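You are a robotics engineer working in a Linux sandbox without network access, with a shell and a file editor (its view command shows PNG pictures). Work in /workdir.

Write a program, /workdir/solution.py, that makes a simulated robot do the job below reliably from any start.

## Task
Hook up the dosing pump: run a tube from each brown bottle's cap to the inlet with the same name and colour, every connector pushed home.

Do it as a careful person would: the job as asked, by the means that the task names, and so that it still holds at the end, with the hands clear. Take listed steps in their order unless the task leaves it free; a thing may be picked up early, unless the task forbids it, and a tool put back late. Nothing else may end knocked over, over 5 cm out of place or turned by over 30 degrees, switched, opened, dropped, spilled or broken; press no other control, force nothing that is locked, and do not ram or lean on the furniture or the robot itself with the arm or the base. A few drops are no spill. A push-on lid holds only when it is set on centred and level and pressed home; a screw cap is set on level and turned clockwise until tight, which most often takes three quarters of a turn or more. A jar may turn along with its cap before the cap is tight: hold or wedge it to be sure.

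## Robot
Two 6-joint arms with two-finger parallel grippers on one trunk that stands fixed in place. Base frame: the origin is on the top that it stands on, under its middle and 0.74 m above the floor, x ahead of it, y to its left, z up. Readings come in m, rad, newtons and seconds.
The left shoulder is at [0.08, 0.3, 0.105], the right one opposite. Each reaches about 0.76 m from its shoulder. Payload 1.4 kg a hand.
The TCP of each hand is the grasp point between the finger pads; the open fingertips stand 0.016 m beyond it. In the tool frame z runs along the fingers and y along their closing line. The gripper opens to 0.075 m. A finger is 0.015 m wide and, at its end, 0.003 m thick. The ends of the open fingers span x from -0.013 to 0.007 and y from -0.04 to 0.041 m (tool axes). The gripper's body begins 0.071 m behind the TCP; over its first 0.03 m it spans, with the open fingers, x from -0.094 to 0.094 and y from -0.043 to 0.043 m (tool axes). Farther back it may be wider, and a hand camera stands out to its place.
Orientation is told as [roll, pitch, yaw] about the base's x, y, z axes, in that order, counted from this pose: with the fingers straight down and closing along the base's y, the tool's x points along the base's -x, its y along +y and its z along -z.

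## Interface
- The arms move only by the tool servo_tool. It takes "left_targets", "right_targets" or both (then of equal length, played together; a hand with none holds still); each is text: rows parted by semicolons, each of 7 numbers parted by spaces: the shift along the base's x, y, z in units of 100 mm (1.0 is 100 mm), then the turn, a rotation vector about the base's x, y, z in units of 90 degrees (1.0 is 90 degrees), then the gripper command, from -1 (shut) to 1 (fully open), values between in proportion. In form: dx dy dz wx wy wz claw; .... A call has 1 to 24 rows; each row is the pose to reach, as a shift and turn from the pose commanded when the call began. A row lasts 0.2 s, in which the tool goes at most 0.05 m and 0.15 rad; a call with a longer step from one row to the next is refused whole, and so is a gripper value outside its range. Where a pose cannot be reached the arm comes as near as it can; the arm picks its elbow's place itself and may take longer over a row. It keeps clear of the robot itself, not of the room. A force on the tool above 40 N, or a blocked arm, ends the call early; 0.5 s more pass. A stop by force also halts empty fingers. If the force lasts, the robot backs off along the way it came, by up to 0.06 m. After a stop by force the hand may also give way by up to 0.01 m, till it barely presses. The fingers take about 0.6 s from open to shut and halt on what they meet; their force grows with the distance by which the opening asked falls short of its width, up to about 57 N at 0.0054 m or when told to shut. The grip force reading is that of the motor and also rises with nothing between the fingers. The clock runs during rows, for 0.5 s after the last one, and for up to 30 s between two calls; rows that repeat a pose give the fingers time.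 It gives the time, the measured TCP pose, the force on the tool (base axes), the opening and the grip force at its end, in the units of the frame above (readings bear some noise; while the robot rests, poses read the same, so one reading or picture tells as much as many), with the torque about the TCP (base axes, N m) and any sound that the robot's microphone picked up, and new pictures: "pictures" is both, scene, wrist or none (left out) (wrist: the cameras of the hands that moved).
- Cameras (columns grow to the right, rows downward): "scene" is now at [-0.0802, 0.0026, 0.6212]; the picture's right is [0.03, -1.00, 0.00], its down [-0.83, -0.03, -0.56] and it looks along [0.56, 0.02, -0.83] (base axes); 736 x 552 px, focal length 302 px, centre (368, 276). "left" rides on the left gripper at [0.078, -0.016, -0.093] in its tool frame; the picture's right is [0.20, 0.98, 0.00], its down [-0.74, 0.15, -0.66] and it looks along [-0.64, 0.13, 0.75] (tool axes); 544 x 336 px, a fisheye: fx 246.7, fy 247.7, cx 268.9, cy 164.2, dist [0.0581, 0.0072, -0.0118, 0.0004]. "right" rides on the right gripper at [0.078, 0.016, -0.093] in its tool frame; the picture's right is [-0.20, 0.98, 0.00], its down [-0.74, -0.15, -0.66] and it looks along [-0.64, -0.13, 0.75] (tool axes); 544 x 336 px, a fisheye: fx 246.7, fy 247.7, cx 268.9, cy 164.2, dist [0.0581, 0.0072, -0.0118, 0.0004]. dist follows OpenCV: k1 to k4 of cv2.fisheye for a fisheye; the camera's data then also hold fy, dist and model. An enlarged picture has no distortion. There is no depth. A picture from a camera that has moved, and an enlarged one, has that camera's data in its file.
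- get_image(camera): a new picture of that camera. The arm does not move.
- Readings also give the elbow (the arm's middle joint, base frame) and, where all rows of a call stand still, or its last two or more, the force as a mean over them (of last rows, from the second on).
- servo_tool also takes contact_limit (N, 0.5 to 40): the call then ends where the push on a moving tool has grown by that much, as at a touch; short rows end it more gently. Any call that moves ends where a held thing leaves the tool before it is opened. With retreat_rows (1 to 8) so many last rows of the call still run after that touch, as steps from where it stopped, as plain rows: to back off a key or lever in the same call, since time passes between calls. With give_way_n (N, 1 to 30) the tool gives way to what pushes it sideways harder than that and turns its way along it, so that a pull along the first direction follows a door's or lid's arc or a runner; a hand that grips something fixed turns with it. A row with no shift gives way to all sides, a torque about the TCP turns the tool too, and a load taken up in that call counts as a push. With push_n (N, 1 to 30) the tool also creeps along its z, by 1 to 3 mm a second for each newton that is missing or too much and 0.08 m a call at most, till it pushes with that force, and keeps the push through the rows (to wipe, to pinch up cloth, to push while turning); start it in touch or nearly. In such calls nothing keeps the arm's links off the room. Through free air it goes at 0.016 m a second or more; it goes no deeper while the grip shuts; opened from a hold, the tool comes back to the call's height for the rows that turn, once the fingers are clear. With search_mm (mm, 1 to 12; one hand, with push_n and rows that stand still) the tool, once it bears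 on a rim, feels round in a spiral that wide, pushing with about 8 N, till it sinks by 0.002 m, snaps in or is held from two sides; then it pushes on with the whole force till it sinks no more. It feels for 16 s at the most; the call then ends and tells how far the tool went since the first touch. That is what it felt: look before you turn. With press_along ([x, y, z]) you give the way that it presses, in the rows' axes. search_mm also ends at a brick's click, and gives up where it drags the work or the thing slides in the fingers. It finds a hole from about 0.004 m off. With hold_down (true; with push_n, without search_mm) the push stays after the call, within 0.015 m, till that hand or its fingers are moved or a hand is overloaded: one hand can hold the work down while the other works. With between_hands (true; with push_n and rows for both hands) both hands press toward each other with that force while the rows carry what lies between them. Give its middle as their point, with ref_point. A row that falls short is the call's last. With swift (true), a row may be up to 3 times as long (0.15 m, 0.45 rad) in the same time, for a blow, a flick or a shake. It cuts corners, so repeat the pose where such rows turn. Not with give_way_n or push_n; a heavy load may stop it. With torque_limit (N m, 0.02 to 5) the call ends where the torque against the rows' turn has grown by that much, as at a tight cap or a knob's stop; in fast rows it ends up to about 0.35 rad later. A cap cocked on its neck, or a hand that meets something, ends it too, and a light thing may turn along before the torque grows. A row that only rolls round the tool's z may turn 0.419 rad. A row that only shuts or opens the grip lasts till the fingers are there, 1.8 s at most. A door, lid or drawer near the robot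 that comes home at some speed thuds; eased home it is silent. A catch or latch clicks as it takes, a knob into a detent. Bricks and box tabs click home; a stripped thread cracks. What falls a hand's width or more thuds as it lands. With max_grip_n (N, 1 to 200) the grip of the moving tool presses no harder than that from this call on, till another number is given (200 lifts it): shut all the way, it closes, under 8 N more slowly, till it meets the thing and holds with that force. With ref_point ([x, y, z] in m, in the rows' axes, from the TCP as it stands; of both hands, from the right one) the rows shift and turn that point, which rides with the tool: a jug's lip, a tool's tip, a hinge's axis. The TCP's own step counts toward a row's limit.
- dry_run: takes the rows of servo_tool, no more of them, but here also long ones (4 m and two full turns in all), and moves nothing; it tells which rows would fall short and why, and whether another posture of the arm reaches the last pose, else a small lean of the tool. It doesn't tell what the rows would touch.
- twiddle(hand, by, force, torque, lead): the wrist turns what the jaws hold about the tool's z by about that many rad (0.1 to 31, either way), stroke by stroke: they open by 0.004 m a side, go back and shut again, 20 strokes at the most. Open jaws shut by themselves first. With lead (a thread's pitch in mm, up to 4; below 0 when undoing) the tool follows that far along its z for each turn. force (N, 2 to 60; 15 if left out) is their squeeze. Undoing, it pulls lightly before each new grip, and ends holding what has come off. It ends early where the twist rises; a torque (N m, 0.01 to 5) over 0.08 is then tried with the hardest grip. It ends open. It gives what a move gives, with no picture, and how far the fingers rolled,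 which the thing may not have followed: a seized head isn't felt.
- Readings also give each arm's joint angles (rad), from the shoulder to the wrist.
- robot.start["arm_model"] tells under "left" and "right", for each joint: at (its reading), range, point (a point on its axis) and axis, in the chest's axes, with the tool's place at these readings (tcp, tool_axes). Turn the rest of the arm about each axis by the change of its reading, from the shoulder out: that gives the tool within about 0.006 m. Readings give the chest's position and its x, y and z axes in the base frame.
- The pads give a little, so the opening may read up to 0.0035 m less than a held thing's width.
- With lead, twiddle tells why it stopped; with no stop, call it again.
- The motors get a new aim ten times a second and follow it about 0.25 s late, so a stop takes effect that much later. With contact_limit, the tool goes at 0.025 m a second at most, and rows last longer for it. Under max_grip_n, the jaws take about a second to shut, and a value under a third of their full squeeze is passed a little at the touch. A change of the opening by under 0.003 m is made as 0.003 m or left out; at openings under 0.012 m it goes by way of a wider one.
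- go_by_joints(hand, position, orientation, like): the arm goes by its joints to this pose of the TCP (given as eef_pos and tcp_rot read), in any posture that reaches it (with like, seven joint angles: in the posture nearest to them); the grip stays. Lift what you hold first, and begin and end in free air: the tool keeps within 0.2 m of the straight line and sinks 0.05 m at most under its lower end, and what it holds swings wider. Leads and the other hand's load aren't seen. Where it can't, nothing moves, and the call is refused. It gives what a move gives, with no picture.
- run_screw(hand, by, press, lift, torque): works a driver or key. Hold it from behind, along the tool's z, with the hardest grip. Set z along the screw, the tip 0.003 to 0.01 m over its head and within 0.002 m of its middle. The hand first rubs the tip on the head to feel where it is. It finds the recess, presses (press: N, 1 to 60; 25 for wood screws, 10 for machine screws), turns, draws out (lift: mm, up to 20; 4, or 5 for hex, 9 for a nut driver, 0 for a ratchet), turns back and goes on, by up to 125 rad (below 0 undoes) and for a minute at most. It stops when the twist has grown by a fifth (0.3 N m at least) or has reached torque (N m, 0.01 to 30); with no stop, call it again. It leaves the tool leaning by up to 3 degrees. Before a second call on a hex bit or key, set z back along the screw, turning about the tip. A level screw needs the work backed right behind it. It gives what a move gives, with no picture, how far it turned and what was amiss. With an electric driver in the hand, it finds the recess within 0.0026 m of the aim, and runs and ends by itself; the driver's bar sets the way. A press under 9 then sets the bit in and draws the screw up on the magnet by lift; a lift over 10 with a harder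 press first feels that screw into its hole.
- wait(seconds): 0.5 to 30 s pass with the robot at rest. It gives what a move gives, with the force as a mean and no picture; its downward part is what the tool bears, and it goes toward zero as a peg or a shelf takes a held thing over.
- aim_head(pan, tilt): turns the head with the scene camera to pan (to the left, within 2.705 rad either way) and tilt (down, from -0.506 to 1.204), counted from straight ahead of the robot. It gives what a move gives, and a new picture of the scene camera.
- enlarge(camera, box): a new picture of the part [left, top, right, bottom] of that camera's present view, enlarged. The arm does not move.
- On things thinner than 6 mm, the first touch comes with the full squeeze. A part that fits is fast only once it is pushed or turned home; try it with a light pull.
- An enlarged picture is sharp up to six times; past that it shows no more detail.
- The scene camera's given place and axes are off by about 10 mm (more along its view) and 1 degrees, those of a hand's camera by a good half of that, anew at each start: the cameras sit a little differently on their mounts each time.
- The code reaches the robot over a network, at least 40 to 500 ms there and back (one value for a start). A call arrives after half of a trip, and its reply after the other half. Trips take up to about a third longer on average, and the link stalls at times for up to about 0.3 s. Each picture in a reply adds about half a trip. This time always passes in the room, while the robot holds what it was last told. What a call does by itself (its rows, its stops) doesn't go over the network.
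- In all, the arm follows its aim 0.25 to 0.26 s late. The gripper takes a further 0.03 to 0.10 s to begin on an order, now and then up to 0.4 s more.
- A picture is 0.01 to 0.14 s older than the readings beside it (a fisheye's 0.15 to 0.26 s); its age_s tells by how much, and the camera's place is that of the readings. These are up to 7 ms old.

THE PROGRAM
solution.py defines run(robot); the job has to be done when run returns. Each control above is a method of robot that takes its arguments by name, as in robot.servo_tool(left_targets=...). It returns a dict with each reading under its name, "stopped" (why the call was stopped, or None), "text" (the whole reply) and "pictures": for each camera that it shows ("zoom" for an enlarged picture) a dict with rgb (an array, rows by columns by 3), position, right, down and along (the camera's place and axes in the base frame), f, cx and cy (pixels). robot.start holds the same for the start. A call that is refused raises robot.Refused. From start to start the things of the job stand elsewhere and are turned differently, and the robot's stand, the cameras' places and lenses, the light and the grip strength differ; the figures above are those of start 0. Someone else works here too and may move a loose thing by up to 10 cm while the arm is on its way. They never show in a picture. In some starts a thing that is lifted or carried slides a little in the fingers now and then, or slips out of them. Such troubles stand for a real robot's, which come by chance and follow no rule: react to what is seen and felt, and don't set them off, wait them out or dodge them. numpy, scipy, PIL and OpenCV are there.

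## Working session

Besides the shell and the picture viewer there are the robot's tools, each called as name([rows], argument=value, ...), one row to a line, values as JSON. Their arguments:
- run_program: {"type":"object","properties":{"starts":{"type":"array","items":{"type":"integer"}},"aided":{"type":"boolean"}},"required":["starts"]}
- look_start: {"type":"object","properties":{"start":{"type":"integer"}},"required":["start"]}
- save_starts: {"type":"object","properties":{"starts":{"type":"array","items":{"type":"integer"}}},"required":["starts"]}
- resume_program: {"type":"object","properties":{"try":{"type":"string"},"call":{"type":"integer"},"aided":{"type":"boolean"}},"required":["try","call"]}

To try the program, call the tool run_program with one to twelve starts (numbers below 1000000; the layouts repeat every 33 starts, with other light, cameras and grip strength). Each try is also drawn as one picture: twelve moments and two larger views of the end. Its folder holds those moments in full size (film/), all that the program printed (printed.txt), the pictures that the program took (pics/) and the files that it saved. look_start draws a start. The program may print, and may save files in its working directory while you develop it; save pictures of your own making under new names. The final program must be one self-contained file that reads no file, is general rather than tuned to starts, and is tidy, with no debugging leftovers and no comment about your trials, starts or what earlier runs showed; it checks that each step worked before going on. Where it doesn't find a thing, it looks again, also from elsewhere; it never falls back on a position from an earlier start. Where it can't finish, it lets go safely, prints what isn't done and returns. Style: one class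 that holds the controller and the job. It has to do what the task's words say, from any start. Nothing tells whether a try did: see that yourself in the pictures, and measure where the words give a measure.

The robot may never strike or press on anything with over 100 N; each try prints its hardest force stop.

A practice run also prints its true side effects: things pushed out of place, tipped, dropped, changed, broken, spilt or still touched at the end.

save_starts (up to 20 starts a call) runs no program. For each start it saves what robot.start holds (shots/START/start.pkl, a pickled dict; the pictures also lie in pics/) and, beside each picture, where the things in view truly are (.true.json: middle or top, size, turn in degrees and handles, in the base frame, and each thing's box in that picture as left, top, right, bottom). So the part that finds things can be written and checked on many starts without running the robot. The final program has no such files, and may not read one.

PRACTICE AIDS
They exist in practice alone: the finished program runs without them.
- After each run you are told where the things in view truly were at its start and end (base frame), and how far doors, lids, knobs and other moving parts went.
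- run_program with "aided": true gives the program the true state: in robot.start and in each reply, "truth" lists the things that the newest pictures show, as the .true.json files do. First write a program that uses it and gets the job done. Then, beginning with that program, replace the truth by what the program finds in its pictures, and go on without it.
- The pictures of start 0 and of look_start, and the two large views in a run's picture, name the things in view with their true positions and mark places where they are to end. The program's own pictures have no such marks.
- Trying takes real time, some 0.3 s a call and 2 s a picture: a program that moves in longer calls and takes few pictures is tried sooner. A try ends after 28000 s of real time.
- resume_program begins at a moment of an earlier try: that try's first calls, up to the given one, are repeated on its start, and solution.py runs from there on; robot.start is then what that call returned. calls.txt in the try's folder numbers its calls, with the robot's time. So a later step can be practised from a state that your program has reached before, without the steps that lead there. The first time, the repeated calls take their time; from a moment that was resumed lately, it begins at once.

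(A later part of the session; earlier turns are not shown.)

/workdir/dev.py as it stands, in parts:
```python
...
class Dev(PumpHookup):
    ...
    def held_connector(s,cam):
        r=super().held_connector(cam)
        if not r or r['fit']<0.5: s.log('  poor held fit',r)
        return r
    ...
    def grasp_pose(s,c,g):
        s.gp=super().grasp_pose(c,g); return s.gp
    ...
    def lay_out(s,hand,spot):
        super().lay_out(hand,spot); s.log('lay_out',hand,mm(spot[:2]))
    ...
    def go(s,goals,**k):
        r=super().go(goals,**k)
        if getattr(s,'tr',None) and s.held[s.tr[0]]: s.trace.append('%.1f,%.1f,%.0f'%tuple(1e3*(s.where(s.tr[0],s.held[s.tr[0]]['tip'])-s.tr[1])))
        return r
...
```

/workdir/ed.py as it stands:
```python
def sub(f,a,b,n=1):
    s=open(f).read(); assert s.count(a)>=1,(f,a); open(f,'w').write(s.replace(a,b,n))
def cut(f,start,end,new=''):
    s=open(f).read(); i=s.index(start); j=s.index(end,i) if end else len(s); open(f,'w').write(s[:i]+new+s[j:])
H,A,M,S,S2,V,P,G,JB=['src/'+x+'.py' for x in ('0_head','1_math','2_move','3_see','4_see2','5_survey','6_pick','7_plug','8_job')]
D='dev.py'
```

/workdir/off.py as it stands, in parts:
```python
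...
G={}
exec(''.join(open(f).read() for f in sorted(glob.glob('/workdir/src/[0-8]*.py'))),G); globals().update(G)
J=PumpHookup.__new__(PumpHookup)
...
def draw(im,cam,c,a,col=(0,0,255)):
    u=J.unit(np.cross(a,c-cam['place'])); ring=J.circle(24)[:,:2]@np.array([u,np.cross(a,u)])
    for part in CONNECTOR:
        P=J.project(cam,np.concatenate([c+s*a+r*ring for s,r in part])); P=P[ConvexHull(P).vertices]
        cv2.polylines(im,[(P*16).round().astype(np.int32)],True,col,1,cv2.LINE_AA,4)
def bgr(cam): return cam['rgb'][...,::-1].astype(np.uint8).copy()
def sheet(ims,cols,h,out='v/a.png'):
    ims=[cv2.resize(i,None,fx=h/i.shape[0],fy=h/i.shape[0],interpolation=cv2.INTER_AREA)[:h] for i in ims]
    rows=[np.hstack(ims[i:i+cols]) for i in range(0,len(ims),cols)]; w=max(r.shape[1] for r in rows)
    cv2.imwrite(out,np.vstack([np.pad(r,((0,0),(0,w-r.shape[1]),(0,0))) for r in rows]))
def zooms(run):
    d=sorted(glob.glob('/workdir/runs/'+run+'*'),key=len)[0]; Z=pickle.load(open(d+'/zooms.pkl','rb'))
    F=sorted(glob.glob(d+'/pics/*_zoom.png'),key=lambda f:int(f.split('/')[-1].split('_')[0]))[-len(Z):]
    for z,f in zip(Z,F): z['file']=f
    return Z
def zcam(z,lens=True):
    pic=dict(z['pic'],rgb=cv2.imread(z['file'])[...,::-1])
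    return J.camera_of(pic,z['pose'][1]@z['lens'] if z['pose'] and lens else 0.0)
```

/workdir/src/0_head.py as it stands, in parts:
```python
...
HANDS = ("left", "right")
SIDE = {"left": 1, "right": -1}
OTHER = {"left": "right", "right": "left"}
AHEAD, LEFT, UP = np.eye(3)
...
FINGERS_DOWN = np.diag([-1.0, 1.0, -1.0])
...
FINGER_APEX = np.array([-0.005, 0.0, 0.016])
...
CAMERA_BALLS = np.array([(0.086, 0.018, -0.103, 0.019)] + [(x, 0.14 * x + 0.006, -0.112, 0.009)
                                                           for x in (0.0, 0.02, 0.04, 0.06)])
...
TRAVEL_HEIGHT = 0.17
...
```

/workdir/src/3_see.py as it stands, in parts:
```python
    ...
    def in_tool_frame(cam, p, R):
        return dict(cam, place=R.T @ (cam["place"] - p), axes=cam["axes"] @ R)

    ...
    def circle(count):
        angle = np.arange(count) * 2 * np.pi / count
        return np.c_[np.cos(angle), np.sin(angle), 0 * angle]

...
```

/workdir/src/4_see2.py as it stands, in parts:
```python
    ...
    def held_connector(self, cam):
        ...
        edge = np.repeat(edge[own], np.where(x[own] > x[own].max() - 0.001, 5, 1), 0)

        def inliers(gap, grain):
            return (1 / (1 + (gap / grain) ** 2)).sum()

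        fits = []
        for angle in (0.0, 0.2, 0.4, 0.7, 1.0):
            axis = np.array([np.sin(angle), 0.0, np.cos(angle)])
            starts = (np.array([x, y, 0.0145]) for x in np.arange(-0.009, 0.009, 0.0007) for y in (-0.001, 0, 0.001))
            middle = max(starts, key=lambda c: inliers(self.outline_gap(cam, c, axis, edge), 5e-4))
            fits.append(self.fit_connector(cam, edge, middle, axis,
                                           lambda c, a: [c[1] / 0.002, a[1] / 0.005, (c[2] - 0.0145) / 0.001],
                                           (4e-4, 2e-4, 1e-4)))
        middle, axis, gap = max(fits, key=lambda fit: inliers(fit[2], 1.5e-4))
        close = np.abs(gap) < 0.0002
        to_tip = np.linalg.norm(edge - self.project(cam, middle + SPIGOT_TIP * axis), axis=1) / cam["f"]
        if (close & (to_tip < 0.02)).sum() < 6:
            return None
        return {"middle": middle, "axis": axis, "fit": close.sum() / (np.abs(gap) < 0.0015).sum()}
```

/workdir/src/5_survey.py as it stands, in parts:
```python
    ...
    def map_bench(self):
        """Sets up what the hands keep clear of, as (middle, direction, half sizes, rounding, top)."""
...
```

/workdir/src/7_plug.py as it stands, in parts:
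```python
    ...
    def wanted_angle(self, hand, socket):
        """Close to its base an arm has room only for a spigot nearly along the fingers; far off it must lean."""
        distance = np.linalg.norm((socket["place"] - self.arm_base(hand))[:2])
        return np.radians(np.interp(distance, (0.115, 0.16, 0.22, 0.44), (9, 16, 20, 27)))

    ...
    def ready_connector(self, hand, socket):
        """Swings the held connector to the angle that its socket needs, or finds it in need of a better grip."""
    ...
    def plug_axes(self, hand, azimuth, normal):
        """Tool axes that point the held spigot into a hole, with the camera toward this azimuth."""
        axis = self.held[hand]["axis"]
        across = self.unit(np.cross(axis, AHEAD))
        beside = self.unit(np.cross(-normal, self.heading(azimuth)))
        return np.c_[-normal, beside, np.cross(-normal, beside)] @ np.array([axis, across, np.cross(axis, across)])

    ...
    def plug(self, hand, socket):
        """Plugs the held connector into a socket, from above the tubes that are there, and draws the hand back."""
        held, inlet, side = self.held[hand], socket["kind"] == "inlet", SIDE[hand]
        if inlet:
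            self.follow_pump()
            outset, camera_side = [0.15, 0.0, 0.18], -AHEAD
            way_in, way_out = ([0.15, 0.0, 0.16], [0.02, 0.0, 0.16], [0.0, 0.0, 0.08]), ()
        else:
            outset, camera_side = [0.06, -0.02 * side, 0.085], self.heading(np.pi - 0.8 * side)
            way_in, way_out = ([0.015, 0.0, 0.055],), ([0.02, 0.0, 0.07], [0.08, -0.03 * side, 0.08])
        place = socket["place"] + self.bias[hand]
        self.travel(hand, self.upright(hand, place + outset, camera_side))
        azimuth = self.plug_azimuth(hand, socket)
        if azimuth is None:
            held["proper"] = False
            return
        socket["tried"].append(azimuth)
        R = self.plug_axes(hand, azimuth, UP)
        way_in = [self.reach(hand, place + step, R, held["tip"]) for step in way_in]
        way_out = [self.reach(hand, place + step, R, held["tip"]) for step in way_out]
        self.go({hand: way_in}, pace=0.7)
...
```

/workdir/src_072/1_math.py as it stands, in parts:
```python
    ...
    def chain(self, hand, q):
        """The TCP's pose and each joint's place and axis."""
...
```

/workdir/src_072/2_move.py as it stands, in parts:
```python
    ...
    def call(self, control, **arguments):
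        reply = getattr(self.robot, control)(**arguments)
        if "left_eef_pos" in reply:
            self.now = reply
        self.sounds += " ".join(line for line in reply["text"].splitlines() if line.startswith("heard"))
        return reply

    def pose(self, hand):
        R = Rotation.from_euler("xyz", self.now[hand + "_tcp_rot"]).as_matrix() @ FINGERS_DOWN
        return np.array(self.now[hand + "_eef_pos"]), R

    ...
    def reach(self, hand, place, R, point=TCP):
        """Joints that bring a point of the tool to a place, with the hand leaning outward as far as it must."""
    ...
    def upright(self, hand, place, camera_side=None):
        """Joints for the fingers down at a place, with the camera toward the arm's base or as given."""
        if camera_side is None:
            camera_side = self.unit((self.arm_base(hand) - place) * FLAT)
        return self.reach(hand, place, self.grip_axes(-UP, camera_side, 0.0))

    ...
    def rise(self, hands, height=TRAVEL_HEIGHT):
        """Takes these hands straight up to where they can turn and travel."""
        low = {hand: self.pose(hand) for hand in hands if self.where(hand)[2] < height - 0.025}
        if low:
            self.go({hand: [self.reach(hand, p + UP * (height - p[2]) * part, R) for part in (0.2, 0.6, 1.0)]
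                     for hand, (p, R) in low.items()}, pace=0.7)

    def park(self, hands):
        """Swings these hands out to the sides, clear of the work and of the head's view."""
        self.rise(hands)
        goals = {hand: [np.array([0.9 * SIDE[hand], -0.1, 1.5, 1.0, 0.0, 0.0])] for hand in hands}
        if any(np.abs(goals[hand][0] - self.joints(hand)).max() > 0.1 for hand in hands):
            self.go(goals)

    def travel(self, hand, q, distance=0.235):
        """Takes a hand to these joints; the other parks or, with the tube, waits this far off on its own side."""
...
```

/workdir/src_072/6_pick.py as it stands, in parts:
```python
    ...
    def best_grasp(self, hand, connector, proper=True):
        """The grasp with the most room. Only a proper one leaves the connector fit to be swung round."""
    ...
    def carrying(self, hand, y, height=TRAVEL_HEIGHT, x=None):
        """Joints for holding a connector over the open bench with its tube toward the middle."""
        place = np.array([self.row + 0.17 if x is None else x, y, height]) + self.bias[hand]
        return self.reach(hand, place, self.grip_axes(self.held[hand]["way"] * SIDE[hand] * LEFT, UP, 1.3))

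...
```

View /workdir/v/a.png

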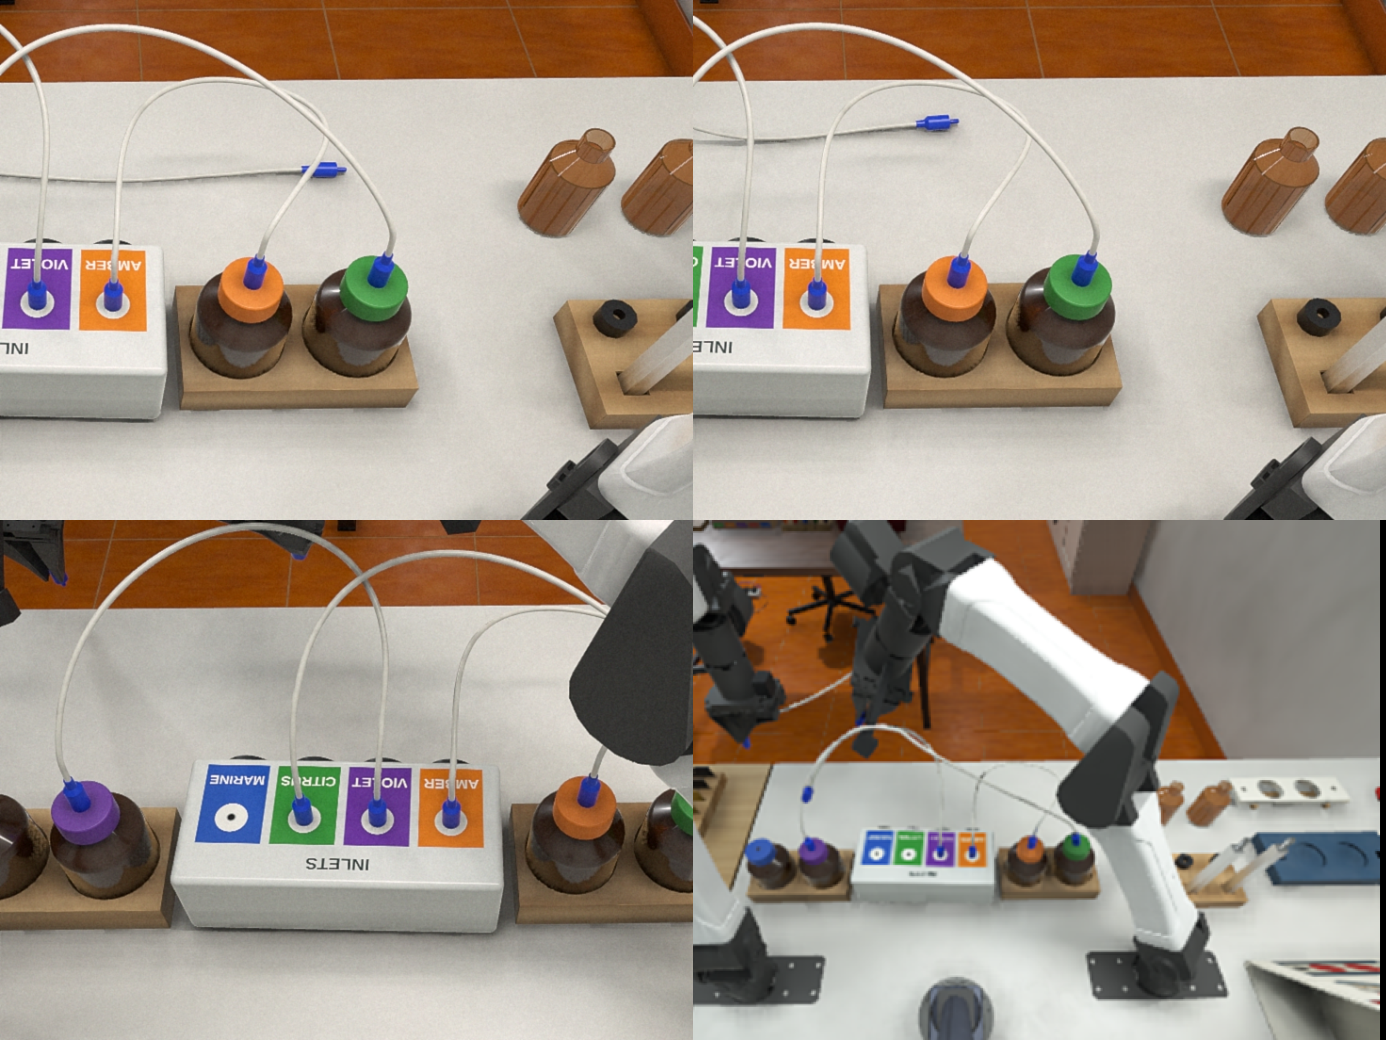

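```bash
cd /workdir && cat > dome.py <<'E'
# how near the camera comes to the plugged loops in the free moves (kinematics only)
from off import *
import sys
class K(PumpHookup):
    def __init__(s,row,dx):
        s.now={}; s.opening=dict.fromkeys(HANDS,0.0); s.held=dict.fromkeys(HANDS); s.bias={h:np.zeros(3) for h in HANDS}
        caps=[dict(kind='cap',place=np.array([row,y,0.104]),plugged=False,tried=[]) for y in (0.295,0.215,-0.115,-0.195)]
        ins=[dict(kind='inlet',place=np.array([row+dx,y,0.078]),plugged=False,tried=[]) for y in (0.125,0.075,0.025,-0.025)]
        s.sockets=caps+ins; s.pairs=[(caps[2],ins[3]),(caps[1],ins[2]),(caps[3],ins[1]),(caps[0],ins[0])]
        for c,i in s.pairs: c['mate'],i['mate']=i,c
        s.map_bench(); s.edge={h:0.277 for h in HANDS}; s.lying=[]; s.misses=[]; s.tubes=np.zeros((0,3)); s.rec=[]; s.tag=''
        for h in HANDS: s.put(h,np.array([0.9*SIDE[h],-0.1,1.5,1.0,0,0]))
    def put(s,h,q):
        p,R=s.chain(h,q)[:2]; s.now[h+'_eef_pos']=p; s.now[h+'_tcp_rot']=Rotation.from_matrix(R@FINGERS_DOWN.T).as_euler('xyz')
    def call(s,*a,**k): return {'text':''}
    def dome(s,c):
        out=[(1,0)]
        for k,(cap,inl) in enumerate(s.pairs):
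            if cap['plugged'] and inl['plugged']:
                m=(cap['place']+inl['place'])/2; half=abs(cap['place'][1]-inl['place'][1])/2+0.02
                d=c-m-[0,0,0.01]; r=np.hypot(d[0],d[2]); Rr=(0.165,0.165,0.15,0.165)[k]
                out.append(((np.hypot(r/Rr,(d[1]/(half+0.019))**2)-1)*Rr-0.019,k))
        return min(out)
    def play(s,paths,**k):
        for h,path in paths.items():
            best=(1,0,None)
            for a,b in zip(path,path[1:]):
                for q in np.linspace(a,b,12):
                    p,R=s.chain(h,q)[:2]; c=p+R@(CAMERA_BALLS[0,:3]*[1,-SIDE[h],1]); d=s.dome(c)
                    if d[0]<best[0]: best=(*d,c)
            if best[0]<LIM: s.rec.append('%s/%s%s %.0f(%.0f,%.0f,%.0f)'%(s.tag,h[0],'avcm'[best[1]],best[0]*1e3,(best[2][0]-s.row)*100,best[2][1]*100,best[2][2]*100))
            s.put(h,path[-1])
    def follow_pump(s): pass
    def inspect(s,h):
        a=s.want[h]-0.04; ax=np.array([np.sin(a),0,np.cos(a)]); m=np.array([0,0,0.015]); s.held[h].update(middle=m,axis=ax,angle=a,tip=m+0.018*ax); return True
    def align(s,h,sock,az):
        s.tag='in'; R=s.plug_axes(h,az,UP); s.go({h:[s.reach(h,sock['place'],R,s.held[h]['tip'])]}); s.tag='out'; return 1,
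    def insert(s,*a): return True
    def plug_azimuth(s,h,k):
        s.tag='way'; return super().plug_azimuth(h,k)
LIM=float(sys.argv[1])
for row,dx in ((0.175,-0.03),(0.175,0.015),(0.225,-0.03),(0.225,0.005)):
    s=K(row,dx)
    for k,(cap,inl) in enumerate(s.pairs):
        ch='left' if cap['place'][1]>inl['place'][1] else 'right'; ends={OTHER[ch]:inl,ch:cap}; s.want={h:s.wanted_angle(h,x) for h,x in ends.items()}; s.rec=[]
        for first in HANDS:
            s.held=dict.fromkeys(HANDS); s.tag='park'; s.park(HANDS)
            for h,y in ((first,0.05+0.24*SIDE[first]),(OTHER[first],-0.12*SIDE[first])):
                c=dict(middle=np.array([row+(0.14 if h==first else 0.18),y,0.006]),axis=SIDE[h]*LEFT); g=s.best_grasp(h,c); pl,R=s.grasp_pose(c,g); s.tag='pick%d'%(1+(h!=first))
                s.go({h:[s.reach(h,pl+z*UP,R,FINGER_APEX) for z in (TRAVEL_HEIGHT,0.09,0,0.05)]}); s.held[h]=dict(way=1)
                if h==first: s.tag='lay'; s.lay_out(h,np.array([row+0.18,-0.12*SIDE[h],0]))
            s.tag='share'; s.rise(HANDS); s.go({h:[s.carrying(h,s.middle+SIDE[h]*0.2)] for h in HANDS})
        for h,x in ends.items(): s.tag='ready'; s.ready_connector(h,x)
        for h,x in ends.items(): s.tag='to'+x['kind']; s.plug(h,x)
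        s.tag='park'; s.park(HANDS)
        if s.rec: print(row,dx,'tube',k+1,'; '.join(r for r in s.rec))
E
python3 dome.py 0.01
```

```text
0.175 -0.03 tube 1 out/ra -39(-11,-8,21); out/ra -19(-11,-8,23); out/ra 2(-4,-5,29)
0.175 -0.03 tube 2 toinlet/ra 0(8,-4,26); out/lv 10(-11,23,22)
0.175 -0.03 tube 3 pick2/lv -1(16,14,15); in/lv -10(-14,2,18); out/lv -10(-14,2,18); out/lv 3(-14,2,21)
0.175 -0.03 tube 4 pick2/lv -1(16,14,15); toinlet/rc 1(6,1,25); in/rv -26(-16,12,17); out/rv -26(-16,12,17); out/rv -14(-16,12,19); out/lm -23(-10,28,23); out/lm -5(-10,28,25); out/lm 10(-4,25,29)
0.175 0.015 tube 1 out/ra -23(-11,-8,21); out/ra -5(-11,-8,23); out/ra 6(-4,-5,29)
0.175 0.015 tube 2 ready/ra 9(15,-3,23); toinlet/ra -6(11,-4,25)
0.175 0.015 tube 3 pick2/lv -23(16,14,15); share/lv -9(15,14,20); ready/ra 9(15,-3,23); ready/ra 9(15,-3,23); in/la -21(-8,-0,18); out/la -21(-8,-0,18); out/la -8(-8,-0,20)
0.175 0.015 tube 4 pick2/rc -5(16,-14,15); share/rc 9(15,-14,20); pick1/rc -4(12,-21,15); pick2/lv -23(16,14,15); share/lv -9(15,14,20); ready/ra 9(15,-3,23); toinlet/rc -7(9,-0,24); way/rv 4(-12,11,24); in/rv -46(-11,12,17); out/rv -46(-11,12,17); out/rv -32(-11,12,19); out/lm -10(-10,28,23); out/lm 7(-10,28,25)
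0.225 -0.03 tube 1 out/ra -45(-11,-6,21); out/ra -25(-11,-6,23); out/ra 1(-3,-3,28)
0.225 -0.03 tube 2 toinlet/ra -13(7,-4,25); out/lv -25(-11,20,21); out/lv -6(-11,20,24); out/lv 10(-3,17,29)
0.225 -0.03 tube 3 pick2/lv 4(17,14,15); toinlet/lv 8(6,12,28); in/la -8(-12,-0,18); out/la -8(-12,-0,18); out/la 4(-12,-0,20)
0.225 -0.03 tube 4 pick2/lv 4(17,14,15); toinlet/rc -13(6,1,24); way/rv 8(-2,10,29); in/rv -26(-16,12,17); out/rv -26(-16,12,17); out/rv -14(-16,12,19); out/lm -26(-11,28,22); out/lm -7(-11,28,24)
0.225 0.005 tube 1 out/ra -33(-11,-6,21); out/ra -14(-11,-6,23); out/ra 4(-3,-3,28)
0.225 0.005 tube 2 ready/ra 1(14,-4,22); toinlet/ra -19(9,-4,24); out/lv -13(-11,20,21); out/lv 4(-11,20,24)
0.225 0.005 tube 3 pick2/lv -13(17,14,15); share/lv 4(16,14,20); ready/ra 1(14,-4,22); ready/ra 1(14,-4,22); toinlet/lv 3(9,13,27); in/la -55(-8,-2,18); out/la -55(-8,-2,18); out/la -39(-8,-2,20)
0.225 0.005 tube 4 pick2/rc 5(17,-14,15); pick1/rc -0(12,-21,15); pick2/lv -13(17,14,15); share/lv 4(16,14,20); ready/ra 1(14,-4,22); toinlet/rc -19(7,1,23); way/rv -1(1,10,28); in/rv -42(-12,12,17); out/rv -42(-12,12,17); out/rv -28(-12,12,19); out/lm -15(-11,28,22); out/lm 3(-11,28,24)
```

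```bash
cd /workdir && python3 - <<'E'
from ed import *
sub(G,'''        self.travel(hand, self.upright(hand, place + outset, camera_side))
''','''        self.rise([hand], place[2] + outset[2] + 0.02 * inlet)
        self.travel(hand, self.upright(hand, place + outset, camera_side))
''')
sub('dome.py',"if d[0]<best[0]: best","if d[0]<best[0] and c[0]>s.row-0.02: best")
E
python3 dome.py 0.025
```

```text
0.175 -0.03 tube 3 pick2/lv -1(16,14,15); share/lv 10(15,14,20)
0.175 -0.03 tube 4 pick2/rc 17(16,-14,15); pick1/rc 12(12,-21,15); pick2/lv -1(16,14,15); share/lv 10(15,14,20); way/rv 18(-2,10,30)
0.175 0.015 tube 2 pick2/ra 11(16,-14,15); ready/ra 9(15,-3,23); toinlet/ra 9(15,-3,23)
0.175 0.015 tube 3 pick2/ra 11(16,-14,15); pick2/lv -23(16,14,15); share/lv -9(15,14,20); ready/ra 9(15,-3,23); ready/ra 9(15,-3,23)
0.175 0.015 tube 4 pick2/rc -5(16,-14,15); share/rc 9(15,-14,20); pick1/rc -4(12,-21,15); lay/rc 16(12,-21,20); pick2/lv -23(16,14,15); share/lv -9(15,14,20); ready/rc 15(17,-19,11); ready/rc 15(17,-19,11); ready/ra 9(15,-3,23); toinlet/ra 9(15,-3,23); toinlet/rv 21(5,5,30); way/rv 9(2,10,29)
0.225 -0.03 tube 2 ready/ra 15(14,-4,22); toinlet/ra 15(14,-4,22); toinlet/ra 16(5,-4,29)
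0.225 -0.03 tube 3 pick2/lv 4(17,14,15); share/lv 19(16,14,20); ready/ra 15(14,-4,22); ready/ra 15(14,-4,22)
0.225 -0.03 tube 4 pick2/rc 21(17,-14,15); pick1/rc 12(12,-21,15); pick2/lv 4(17,14,15); share/lv 19(16,14,20); ready/ra 15(14,-4,22); toinlet/ra 15(14,-4,22); toinlet/rv 14(2,5,29); way/rv 13(-2,10,30)
0.225 0.005 tube 2 pick2/ra 25(17,-14,15); ready/ra 1(14,-4,22); toinlet/ra 1(14,-4,22); toinlet/ra 13(7,-4,29)
0.225 0.005 tube 3 pick2/ra 25(17,-14,15); pick2/lv -13(17,14,15); share/lv 4(16,14,20); ready/ra 1(14,-4,22); ready/ra 1(14,-4,22); ready/lv 22(15,12,24); toinlet/lv 22(15,12,24)
0.225 0.005 tube 4 pick2/rc 5(17,-14,15); share/rc 22(16,-14,20); pick1/rc -0(12,-21,15); lay/rc 20(12,-21,20); pick2/lv -13(17,14,15); share/lv 4(16,14,20); ready/lv 22(15,12,24); ready/rc 20(17,-19,11); ready/rc 20(17,-19,11); ready/lv 22(15,12,24); ready/ra 1(14,-4,22); toinlet/ra 1(14,-4,22); toinlet/rv 7(4,5,28); way/rv -1(1,10,28)
```

```bash
cd /workdir && python3 - <<'E'
from ed import *
sub(G,"place[2] + outset[2] + 0.02 * inlet)","place[2] + outset[2])")
sub(G,"outset, camera_side = [0.15, 0.0, 0.18], -AHEAD","outset, camera_side = [0.15, 0.0, 0.2], -AHEAD")
E
python3 dome.py 0.01 | tr ';' '\n' | grep -e toinlet -e way | tr '\n' ' '; echo; for f in runs/06[2-9]_*/log.txt runs/07[13]_*/log.txt; do grep -n 'lost its' $f | cut -d: -f1 | while read n; do echo "$f $(head -$n $f | grep -e 'swing ' -e 'pick ' -e 'plug ' -e lay_out -e share -e felt -e 'on hole' -e '\->' -e STOP | tail -3 | cut -c1-50 | tr '\n' '|')"; done; done | cut -c6-220;  python3 sm.py 073 1300 | sed -e 's/ inlet/ i/g; s/ cap/ c/g; s/left/L/g; s/right/R/g; s/ push OK//g; s/ [0-9]*° S[lr] [0-9]*°//g' | cut -c1-500
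```

```text
 toinlet/ra 9(15,-3,23)  toinlet/ra 9(15,-3,23)  way/rv 9(2,10,29)  toinlet/ra 1(14,-4,22)  toinlet/ra 1(14,-4,22)  way/rv -1(1,10,28) 
062_start55/log.txt  693  1174   -> True w 0.0103| 696  1183 STOP stopped in row 10 (right hand): th| 697  1184 share True|
063_start44/log.txt  495   806 swing left 18 (451.0 299.9 0.2)| 505   822     felt 4 from (460.8 299.5 2.7) to (4| 506   824 STOP stopped in row 3 (left hand): the |
063_start58/log.txt   91   144 pick left (339.1 105.9 6.0) True score | 108   167   -> True w 0.0105| 109   169 STOP stopped in row 5 (left hand): the |
063_start61/log.txt  316   452     felt 4 from (459.7 -208.8 -0.2) to | 330   472 swing left 8 (451.5 309.5 0.1)| 341   487     felt 4 from (459.7 310.2 0.9) to (4|
069_start71/log.txt  345   527 swing left 15 (504.0 304.2 0.0)| 362   552     felt 5 from (512.2 305.3 1.8) to (4| 376   567 STOP stopped in row 2 (left hand): the |
069_start72/log.txt  330   484 swing left 9 (454.2 305.1 -0.4)| 344   503     felt 5 from (463.2 306.2 2.8) to (4| 361   524 STOP stopped in row 2 (left hand): the |
073_start112/log.txt   67    92 pick right (310.5 -276.3 5.9) True scor|  82   113   -> True w 0.0104|  83   115 STOP stopped in row 6 (right hand): the|
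073_start104 t=1244 Pl lay lay lay Pr [l i az180 20°]219 [r c az160 20°]257 Pl lay Pr [r i az170 23° push STOP(the force on the t)@391 OK]395 [l c az180 14° F@412]428 Pr lay lay Pl [l i az200 18°]579 [r c az220 21° F@597]616 Pl lay Pr heard:pop@723 [r i az200 20°]762 heard:thud@766 [l c az180 12°]795 "open ['(229.4 81.2 78.0)'] 1"@803 "search []"@821 "giving up: no end of the tube is within reach"@821 "not done: 1 of the four tubes are not hooked up"@821

073_start111 t=1036 Pr lay Pl [l i az180 19°]217 [r c az170 21°]253 Pl lay Pr [r i az170 24°]391 [l c az160 8° F@411]429 Pl lay Pr [l i az180 16° F@550]568 [r c az210 8° F@586]603 Pr lay Pl [r i az190 22°]740 [l c az190 7° F@758]774 "all tubes are hooked up"@782

073_start112 t=1226 Pr STOP(the held thing lef)@83 "the R hand has lost its connector"@84 Pr lay lay lay Pl [l i az190 23°]254 [r c az170 17°]287 Pl lay Pr [r i az170 18°]429 [l c az150 7°]465 Pr lay Pl [l i az210 17°]619 [r c az200 16°]658 "search ['(241.0 245.4)', '(248.5 -233.0)']"@684 Pr lay Pl [r i az190 23°]826 [l c az180 5° F@851]866 "all tubes are hooked up"@874

073_start113 t=1070 Pr lay Pl [l i az190 24°]218 [r c az170 21°]254 Pl lay Pr [r i az170 24°]396 [l c az170 15°]430 Pr lay Pl [l i az210 17° F@549]575 [r c az210 18°]617 Pr lay Pl [r i az190 23° push STOP(the force on the t)@752 OK]756 [l c az180 3° F@778]799 "all tubes are hooked up"@807

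073_start114 t=1206 Pr lay Pl [l i az180 15°]196 [r c az180 13°]228 Pl lay lay Pr [r i az170 26° push]399 [l c az160 8°]434 Pl lay Pr [l i az200 17°]569 [r c az200 18°]604 Pl lay Pr 61° Sl -0° [r i az200 18°]745 [l c az180 -0° F@764]784 "all tubes are hooked up"@792

073_start115 t=1544 Pr lay lay Pl [l i az190 19°]205 [r c az170 17°]241 Pl lay lay Pr 75° Sl INSPECT?@355 INSPECT?@357 PUTl@357 lay Pl 63° Sl INSPECT?@419 INSPECT?@421 PUTl@421 lay Pl [r i az160 19°]524 [l c az160 7° F@541]558 Pr lay lay Pl [l i az210 19° F@685]703 [r c az200 9°]744 Pr lay lay lay lay PUTr@800 Pl lay lay Pr 65° Sl -3° [r i az190 23°]956 [l c az180 -3° F@978]997 "all tubes are hooked up"@1005

073_start116 t=1133 Pl lay Pr [l i az190 23°]205 [r c az170 INSPECT?@214 16°]239 Pl lay Pr [r i az170 21°]376 [l c az170 12° F@393]413 Pr lay Pl [l i az180 14°]578 [r c az210 9°]612 Pl lay Pr [r i az190 22° push]791 [l c az180 5° F@811]829 "all tubes are hooked up"@837

073_start117 t=1129 Pr lay Pl [l i az180 13° F@179]194 [r c az170 21° F@212]227 Pl lay Pr [r i az170 23°]365 [l c az160 12° F@383]401 Pr lay Pl [l i az210 19°]556 [r c az200 12°]596 Pl lay Pr [r i az190 25°]736 [l c az190 6° F@764x2]802 "all tubes are hooked up"@810

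073_start118 t=1309 Pr lay lay Pl [l i az200 26° push]228 [r c az160 20°]262 Pl lay lay Pr [r i az160 16°]418 [l c az180 15°]454 Pl lay Pr [l i az180 14°]594 [r c az210 16°]631 "search ['(326.6 269.4)', '(312.3 -236.4)']"@657 Pr lay Pl [r i az200 19°]809 [l c az180 14°]841 "all tubes are hooked up"@849

073_start119 t=1172 Pr lay lay Pl [l i az190 21°]199 [r c az170 18°]239 Pl lay Pr [r i az160 21°]382 [l c az170 5°]420 Pr lay Pl [l i az180 14°]557 [r c az200 12°]593 "search ['(238.7 348.0)', '(266.4 -141.4)']"@619 Pl lay Pr [r i az190 19°]753 [l c az180 3° F@773]794 "all tubes are hooked up"@802

073_start120 t=1136 Pr lay Pl [l i az190 25° push push FAIL]@209 [l i az170 25°]269 [r c az180 12°]308 Pr lay Pl [r i az180 15°]452 [l c az160 7° F@470]490 Pr lay Pl [l i az210 19°]626 [r c az210 12° F@643]657 Pr lay Pl [r i az190 23°]813 [l c az180 5°]857 "all tubes are hooked up"@865

073_start121 t=1114 Pr lay lay Pl [l i az190 22°]202 [r c az170 18°]239 Pl lay lay Pr [r i az170 21°]386 [l c az170 12°]423 Pl lay Pr [l i az200 21° F@541]561 [r c az220 4° F@580]597 Pr lay Pl [r i az190 25° push]770 [l c az180 6° F@792]808 "all tubes are hooked up"@816
```

```bash
cd /workdir && awk '$1>=325 && $1<=422' runs/073_start115/log.txt | grep -v -e survey | cut -c1-170 | head -40; python3 - <<'E'
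from off import *
Z=zooms('073_start115'); ims=[cv2.imread(z['file']) for z in Z if 325<=z['n']<=480 and z['caller']==['inspect'] and z['h']=='left']
sheet(ims,4,370)
E
python3 sp.py 073
```

```text
 328   495   inspect right True ('(-3.1 0.5 14.1)', 19.2, 0.0, 0.91) w 0.0103
 328   495 --- step 9
 332   504   inspect left True ('(3.0 -2.0 11.7)', 75.3, -0.1, 0.89) w 0.0103
 332   504 swing left 9 (453.7 304.6 -0.4)
 336   510     bear_down True from (0.7 -0.6 45.4) to (3.6 0.6 30.9) F [-0.7 -0.2  2.6]
 343   518     felt 4 from (462.7 305.0 2.6) to (449.7 304.8 2.3) level -1.0 F [ 2.8 -0.9 -0.3]
 355   535   poor held fit None
 355   535   inspect left False False w 0.0103
 357   537   poor held fit None
 357   537   inspect left False False w 0.0103
 357   537 --- step 10
 357   537 put_down left
 365   553 --- step 11
 373   581 lay_out right (364.4 120.0)
 374   581 pick left (352.2 86.1 5.9) True score 0.0108 open 0.023 roll 0.00 room 15.5
 385   597   closing; apex off (-1.0 2.0 -3.0) z 1.1 F [0.2 0.8 0.8]
 389   602   -> True w 0.0103
 392   611   span 0.478 [ 0.5 -0.4  0. ] [ 0.4  1.1 -0.2]
 393   612 share True
 393   612 --- step 12
 396   618   inspect left True ('(3.2 -1.8 13.4)', 63.8, -0.6, 0.89) w 0.0103
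 396   618 swing left 9 (453.7 304.6 -0.4)
 400   625     bear_down True from (-0.1 -1.0 44.4) to (4.6 -0.1 31.7) F [ 0.1 -0.2  2.9]
 408   634     felt 5 from (463.1 305.2 3.4) to (448.7 305.3 1.5) level -0.3 F [3.1 0.1 0.3]
 419   648   poor held fit None
 419   648   inspect left False False w 0.0103
 421   650   poor held fit None
 421   650   inspect left False False w 0.0103
 421   650 --- step 13
 421   650 put_down left
073/104 1l10:0 2l16:0 3r22:0 | 073/111 1r14:0 2l18O:7 3l23:0 | 073/112 1r14??:4 1r14??:0 2l12:0 3r20:0 | 073/113 1r10U?:1 2l18?:0 3r20:0 | 073/114 1r6O:0 2l13:0 3l18:0 | 073/115 1r7:0 2l11:0 3r15:0 4r21:11 | 073/116 1l9??:0 2l17:0 3r20:0 | 073/117 1r9:1 2l11:0 3r16?:0 | 073/118 1r12:0 2l22:0 3l22:0 | 073/119 1r8:0 2l10:0 3r20:0 | 073/120 1r10:0 2r12:0 3r14?:0 | 073/121 1r10:0 2l15:0 3l20:0 | 
'' 29 1 1 1
'U' 1 0 0 0
'O' 2 1 1 0
'?' 7 1 0 0
```

View /workdir/v/a.png

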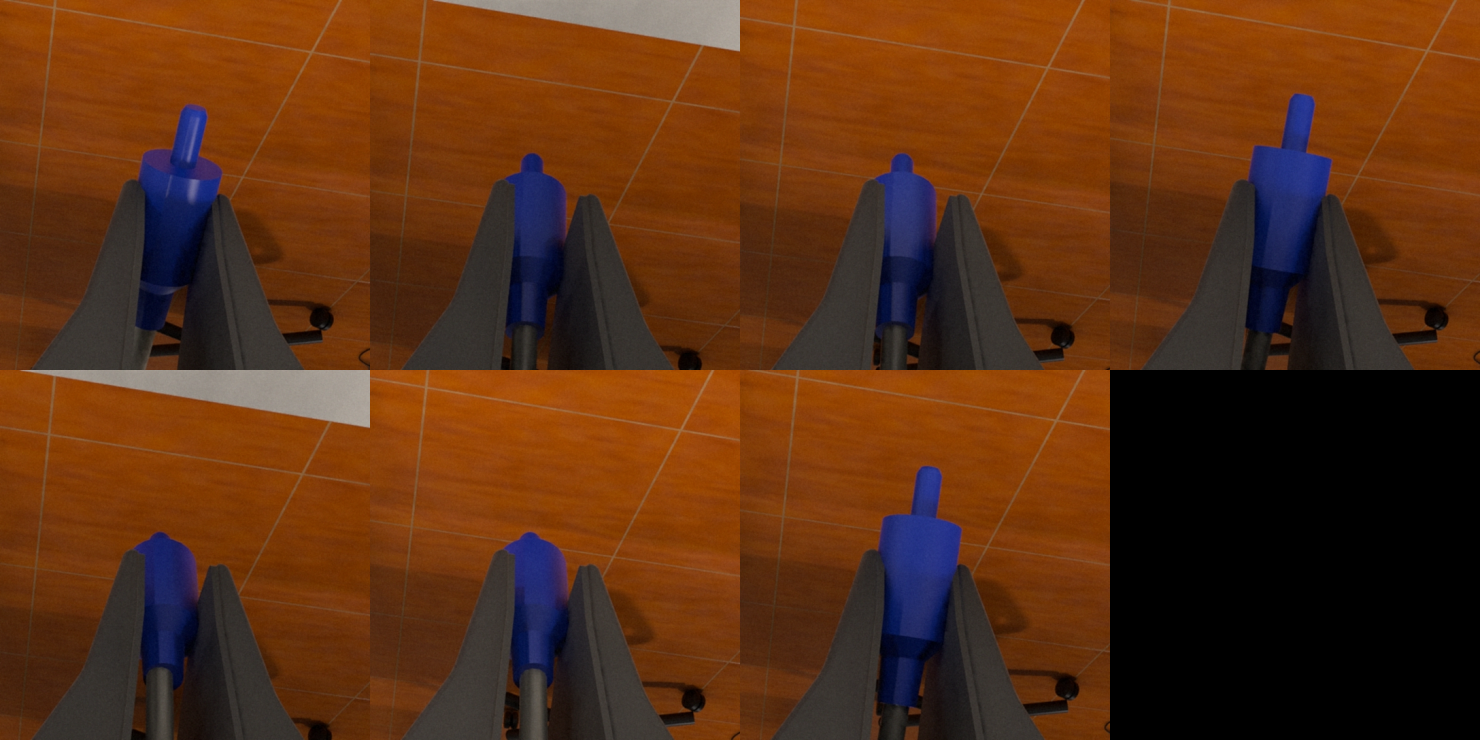

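```bash
cd /workdir && grep -e 'edge ' -e 'inspect left' runs/073_start115/log.txt | cut -c1-130 | head -14; cat > t8.py <<'E'
from off import *
import inspect
src=''.join(open(f).read() for f in sorted(glob.glob('/workdir/src/[0-8]*.py')))
src=src.replace("        if (close & (to_tip < 0.02)).sum() < 6:","        self.dbg=(middle,axis,edge,close,to_tip,[(f[0].round(4),round(np.degrees(np.arctan2(f[1][0],f[1][2]))),round(inliers(f[2],1.5e-4))) for f in fits])\n        if (close & (to_tip < 0.02)).sum() < 6:")
G2={}; exec(src,G2); K=G2['PumpHookup'].__new__(G2['PumpHookup'])
ims=[]
for z in zooms('073_start115'):
    if z['n'] in (355,357,419):
        cam=K.in_tool_frame(zcam(z),*z['pose']); r=K.held_connector(cam); m,a,e,c,tt,f=K.dbg; print(z['n'],r,f,(c&(tt<0.02)).sum())
        im=bgr(cam); draw(im,cam,m,a)
        for p,k in zip(e,c): cv2.circle(im,tuple(p.round().astype(int)),1,(0,255,0) if k else (0,255,255),-1)
        h=im.shape[0]; ims.append(im[h//3:,h//4:3*h//4])
sheet(ims,3,600)
E
python3 t8.py
```

```text
  34    46 edge left 0.2753 bias (13.9 -13.4 -0.4) lens (5.5 -5.8 3.3)
  62    89 edge right 0.2749 bias (10.5 -15.6 -0.4) lens (-4.5 4.0 7.6)
 122   200   inspect left True ('(5.0 -2.0 13.1)', 59.4, 0.4, 0.96) w 0.0102
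 142   225   inspect left True ('(1.7 -2.2 15.5)', 19.2, 1.0, 0.94) w 0.0103
 173   273   inspect left True ('(1.3 -2.1 16.3)', 19.6, 1.0, 0.97) w 0.0103
 332   504   inspect left True ('(3.0 -2.0 11.7)', 75.3, -0.1, 0.89) w 0.0103
 355   535   inspect left False False w 0.0103
 357   537   inspect left False False w 0.0103
 396   618   inspect left True ('(3.2 -1.8 13.4)', 63.8, -0.6, 0.89) w 0.0103
 419   648   inspect left False False w 0.0103
 421   650   inspect left False False w 0.0103
 460   732   inspect left True ('(4.8 -1.8 11.6)', 42.0, 0.2, 0.88) w 0.0105
 483   764   inspect left True ('(0.5 -1.9 14.3)', 7.9, 0.4, 0.88) w 0.0103
 533   826   inspect left True ('(-0.2 -1.8 14.3)', 7.9, 0.3, 0.94) w 0.0103
355 None [(array([ 0.0023, -0.0005,  0.0145]), 0, 78), (array([ 0.0011, -0.0002,  0.0145]), 73, 124), (array([ 0.0016, -0.0015,  0.0141]), 48, 102), (array([ 0.0011, -0.0002,  0.0145]), 73, 124), (array([ 0.0011, -0.0002,  0.0145]), 73, 124)] 0
357 None [(array([ 0.0023, -0.0005,  0.0144]), -3, 72), (array([ 0.0006, -0.0003,  0.0147]), 73, 118), (array([ 0.0006, -0.0003,  0.0147]), 73, 118), (array([ 0.0006, -0.0003,  0.0147]), 73, 118), (array([ 0.0006, -0.0003,  0.0147]), 73, 118)] 0
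419 None [(array([ 0.0009, -0.0016,  0.0141]), -9, 99), (array([-0.0009, -0.0011,  0.0145]), 14, 80), (array([ 0.0004, -0.0011,  0.013 ]), 47, 104), (array([ 0.0004, -0.0011,  0.0131]), 47, 103), (array([ 0.0004, -0.0011,  0.0131]), 47, 103)] 0
```

View /workdir/v/a.png

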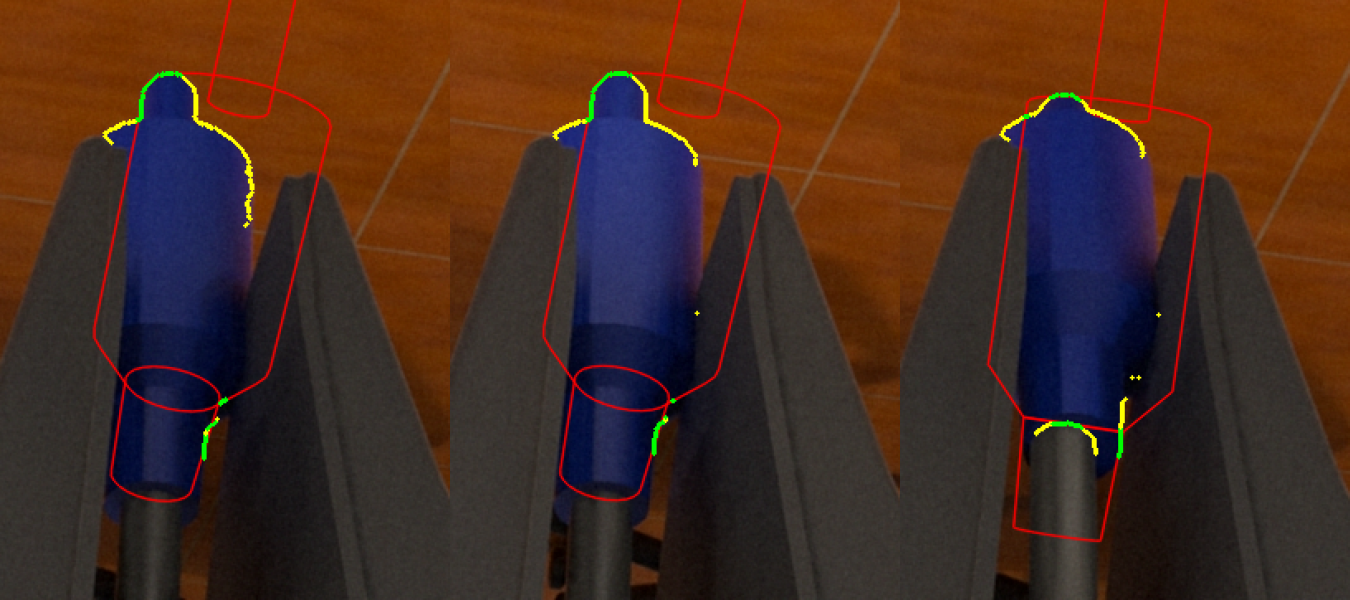

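```bash
cd /workdir && cat runs/06[39]_*/log.txt runs/07[13]_*/log.txt | grep -o "inspect [a-z]* True ('([-0-9.]* [-0-9.]*" | awk '{print $5}' | python3 -c "
import sys,numpy as np; a=np.array([float(x) for x in sys.stdin]); print(len(a),np.percentile(a,[0,1,5,50,95,99,100]))"; python3 - <<'E'
from ed import *
sub(S2,'''            starts = (np.array([x, y, 0.0145]) for x in np.arange(-0.009, 0.009, 0.0007) for y in (-0.001, 0, 0.001))
''','''            starts = (np.array([x, y, 0.0145]) for x in np.arange(-0.009, 0.009, 0.0007)
                      for y in np.linspace(-0.003, 0.003, 7))
''')
E
cat > t9.py <<'E'
from off import *
import sys
from multiprocessing import Pool
G2={}; exec(''.join(open(f).read() for f in sorted(glob.glob('/workdir/src_072/[0-8]*.py'))),G2); K=G2['PumpHookup'].__new__(G2['PumpHookup'])
def d(r): return None if not r else (*(r['middle']*1e3).round(1).tolist(),round(np.degrees(np.arctan2(r['axis'][0],r['axis'][2]))),round(float(r['fit']),2))
def one(z):
    cam=J.in_tool_frame(zcam(z),*z['pose']); t=time.time(); b=J.held_connector(cam); t=time.time()-t
    return z['file'][14:],d(K.held_connector(cam)),d(b),t
Z=[z for r in sorted(glob.glob('runs/073_*')+glob.glob('runs/071_*')) for z in zooms(r[5:]) if z['caller']==['inspect']]
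R=Pool(2).map(one,Z)
for f,a,b,t in R:
    if not a or not b or abs(a[3]-b[3])>2 or abs(a[0]-b[0])>0.5: print(f,a,b)
print(len(R),np.mean([r[3] for r in R]))
E
OMP_NUM_THREADS=1 timeout 570 python3 t9.py
```

```text
1179 [-3.5   -2.522 -1.9    0.1    1.2    1.4    1.7  ]
071_start85/pics/219_zoom.png None (-1.9, -2.2, 15.6, 22, 0.94)
071_start85/pics/221_zoom.png None (-2.0, -2.2, 15.7, 23, 0.98)
073_start115/pics/399_zoom.png None (-3.6, -2.2, 15.4, 9, 0.91)
073_start115/pics/401_zoom.png None (-3.6, -2.4, 14.9, 9, 0.98)
073_start115/pics/467_zoom.png None (-1.8, -2.6, 14.8, -3, 0.92)
073_start115/pics/469_zoom.png None (-1.7, -2.5, 14.9, -3, 0.8)
073_start115/pics/703_zoom.png (0.7, 0.4, 13.5, 70, 0.89) (1.2, 0.4, 12.3, 67, 0.82)
073_start116/pics/249_zoom.png None None
591 0.6228528837665487
```

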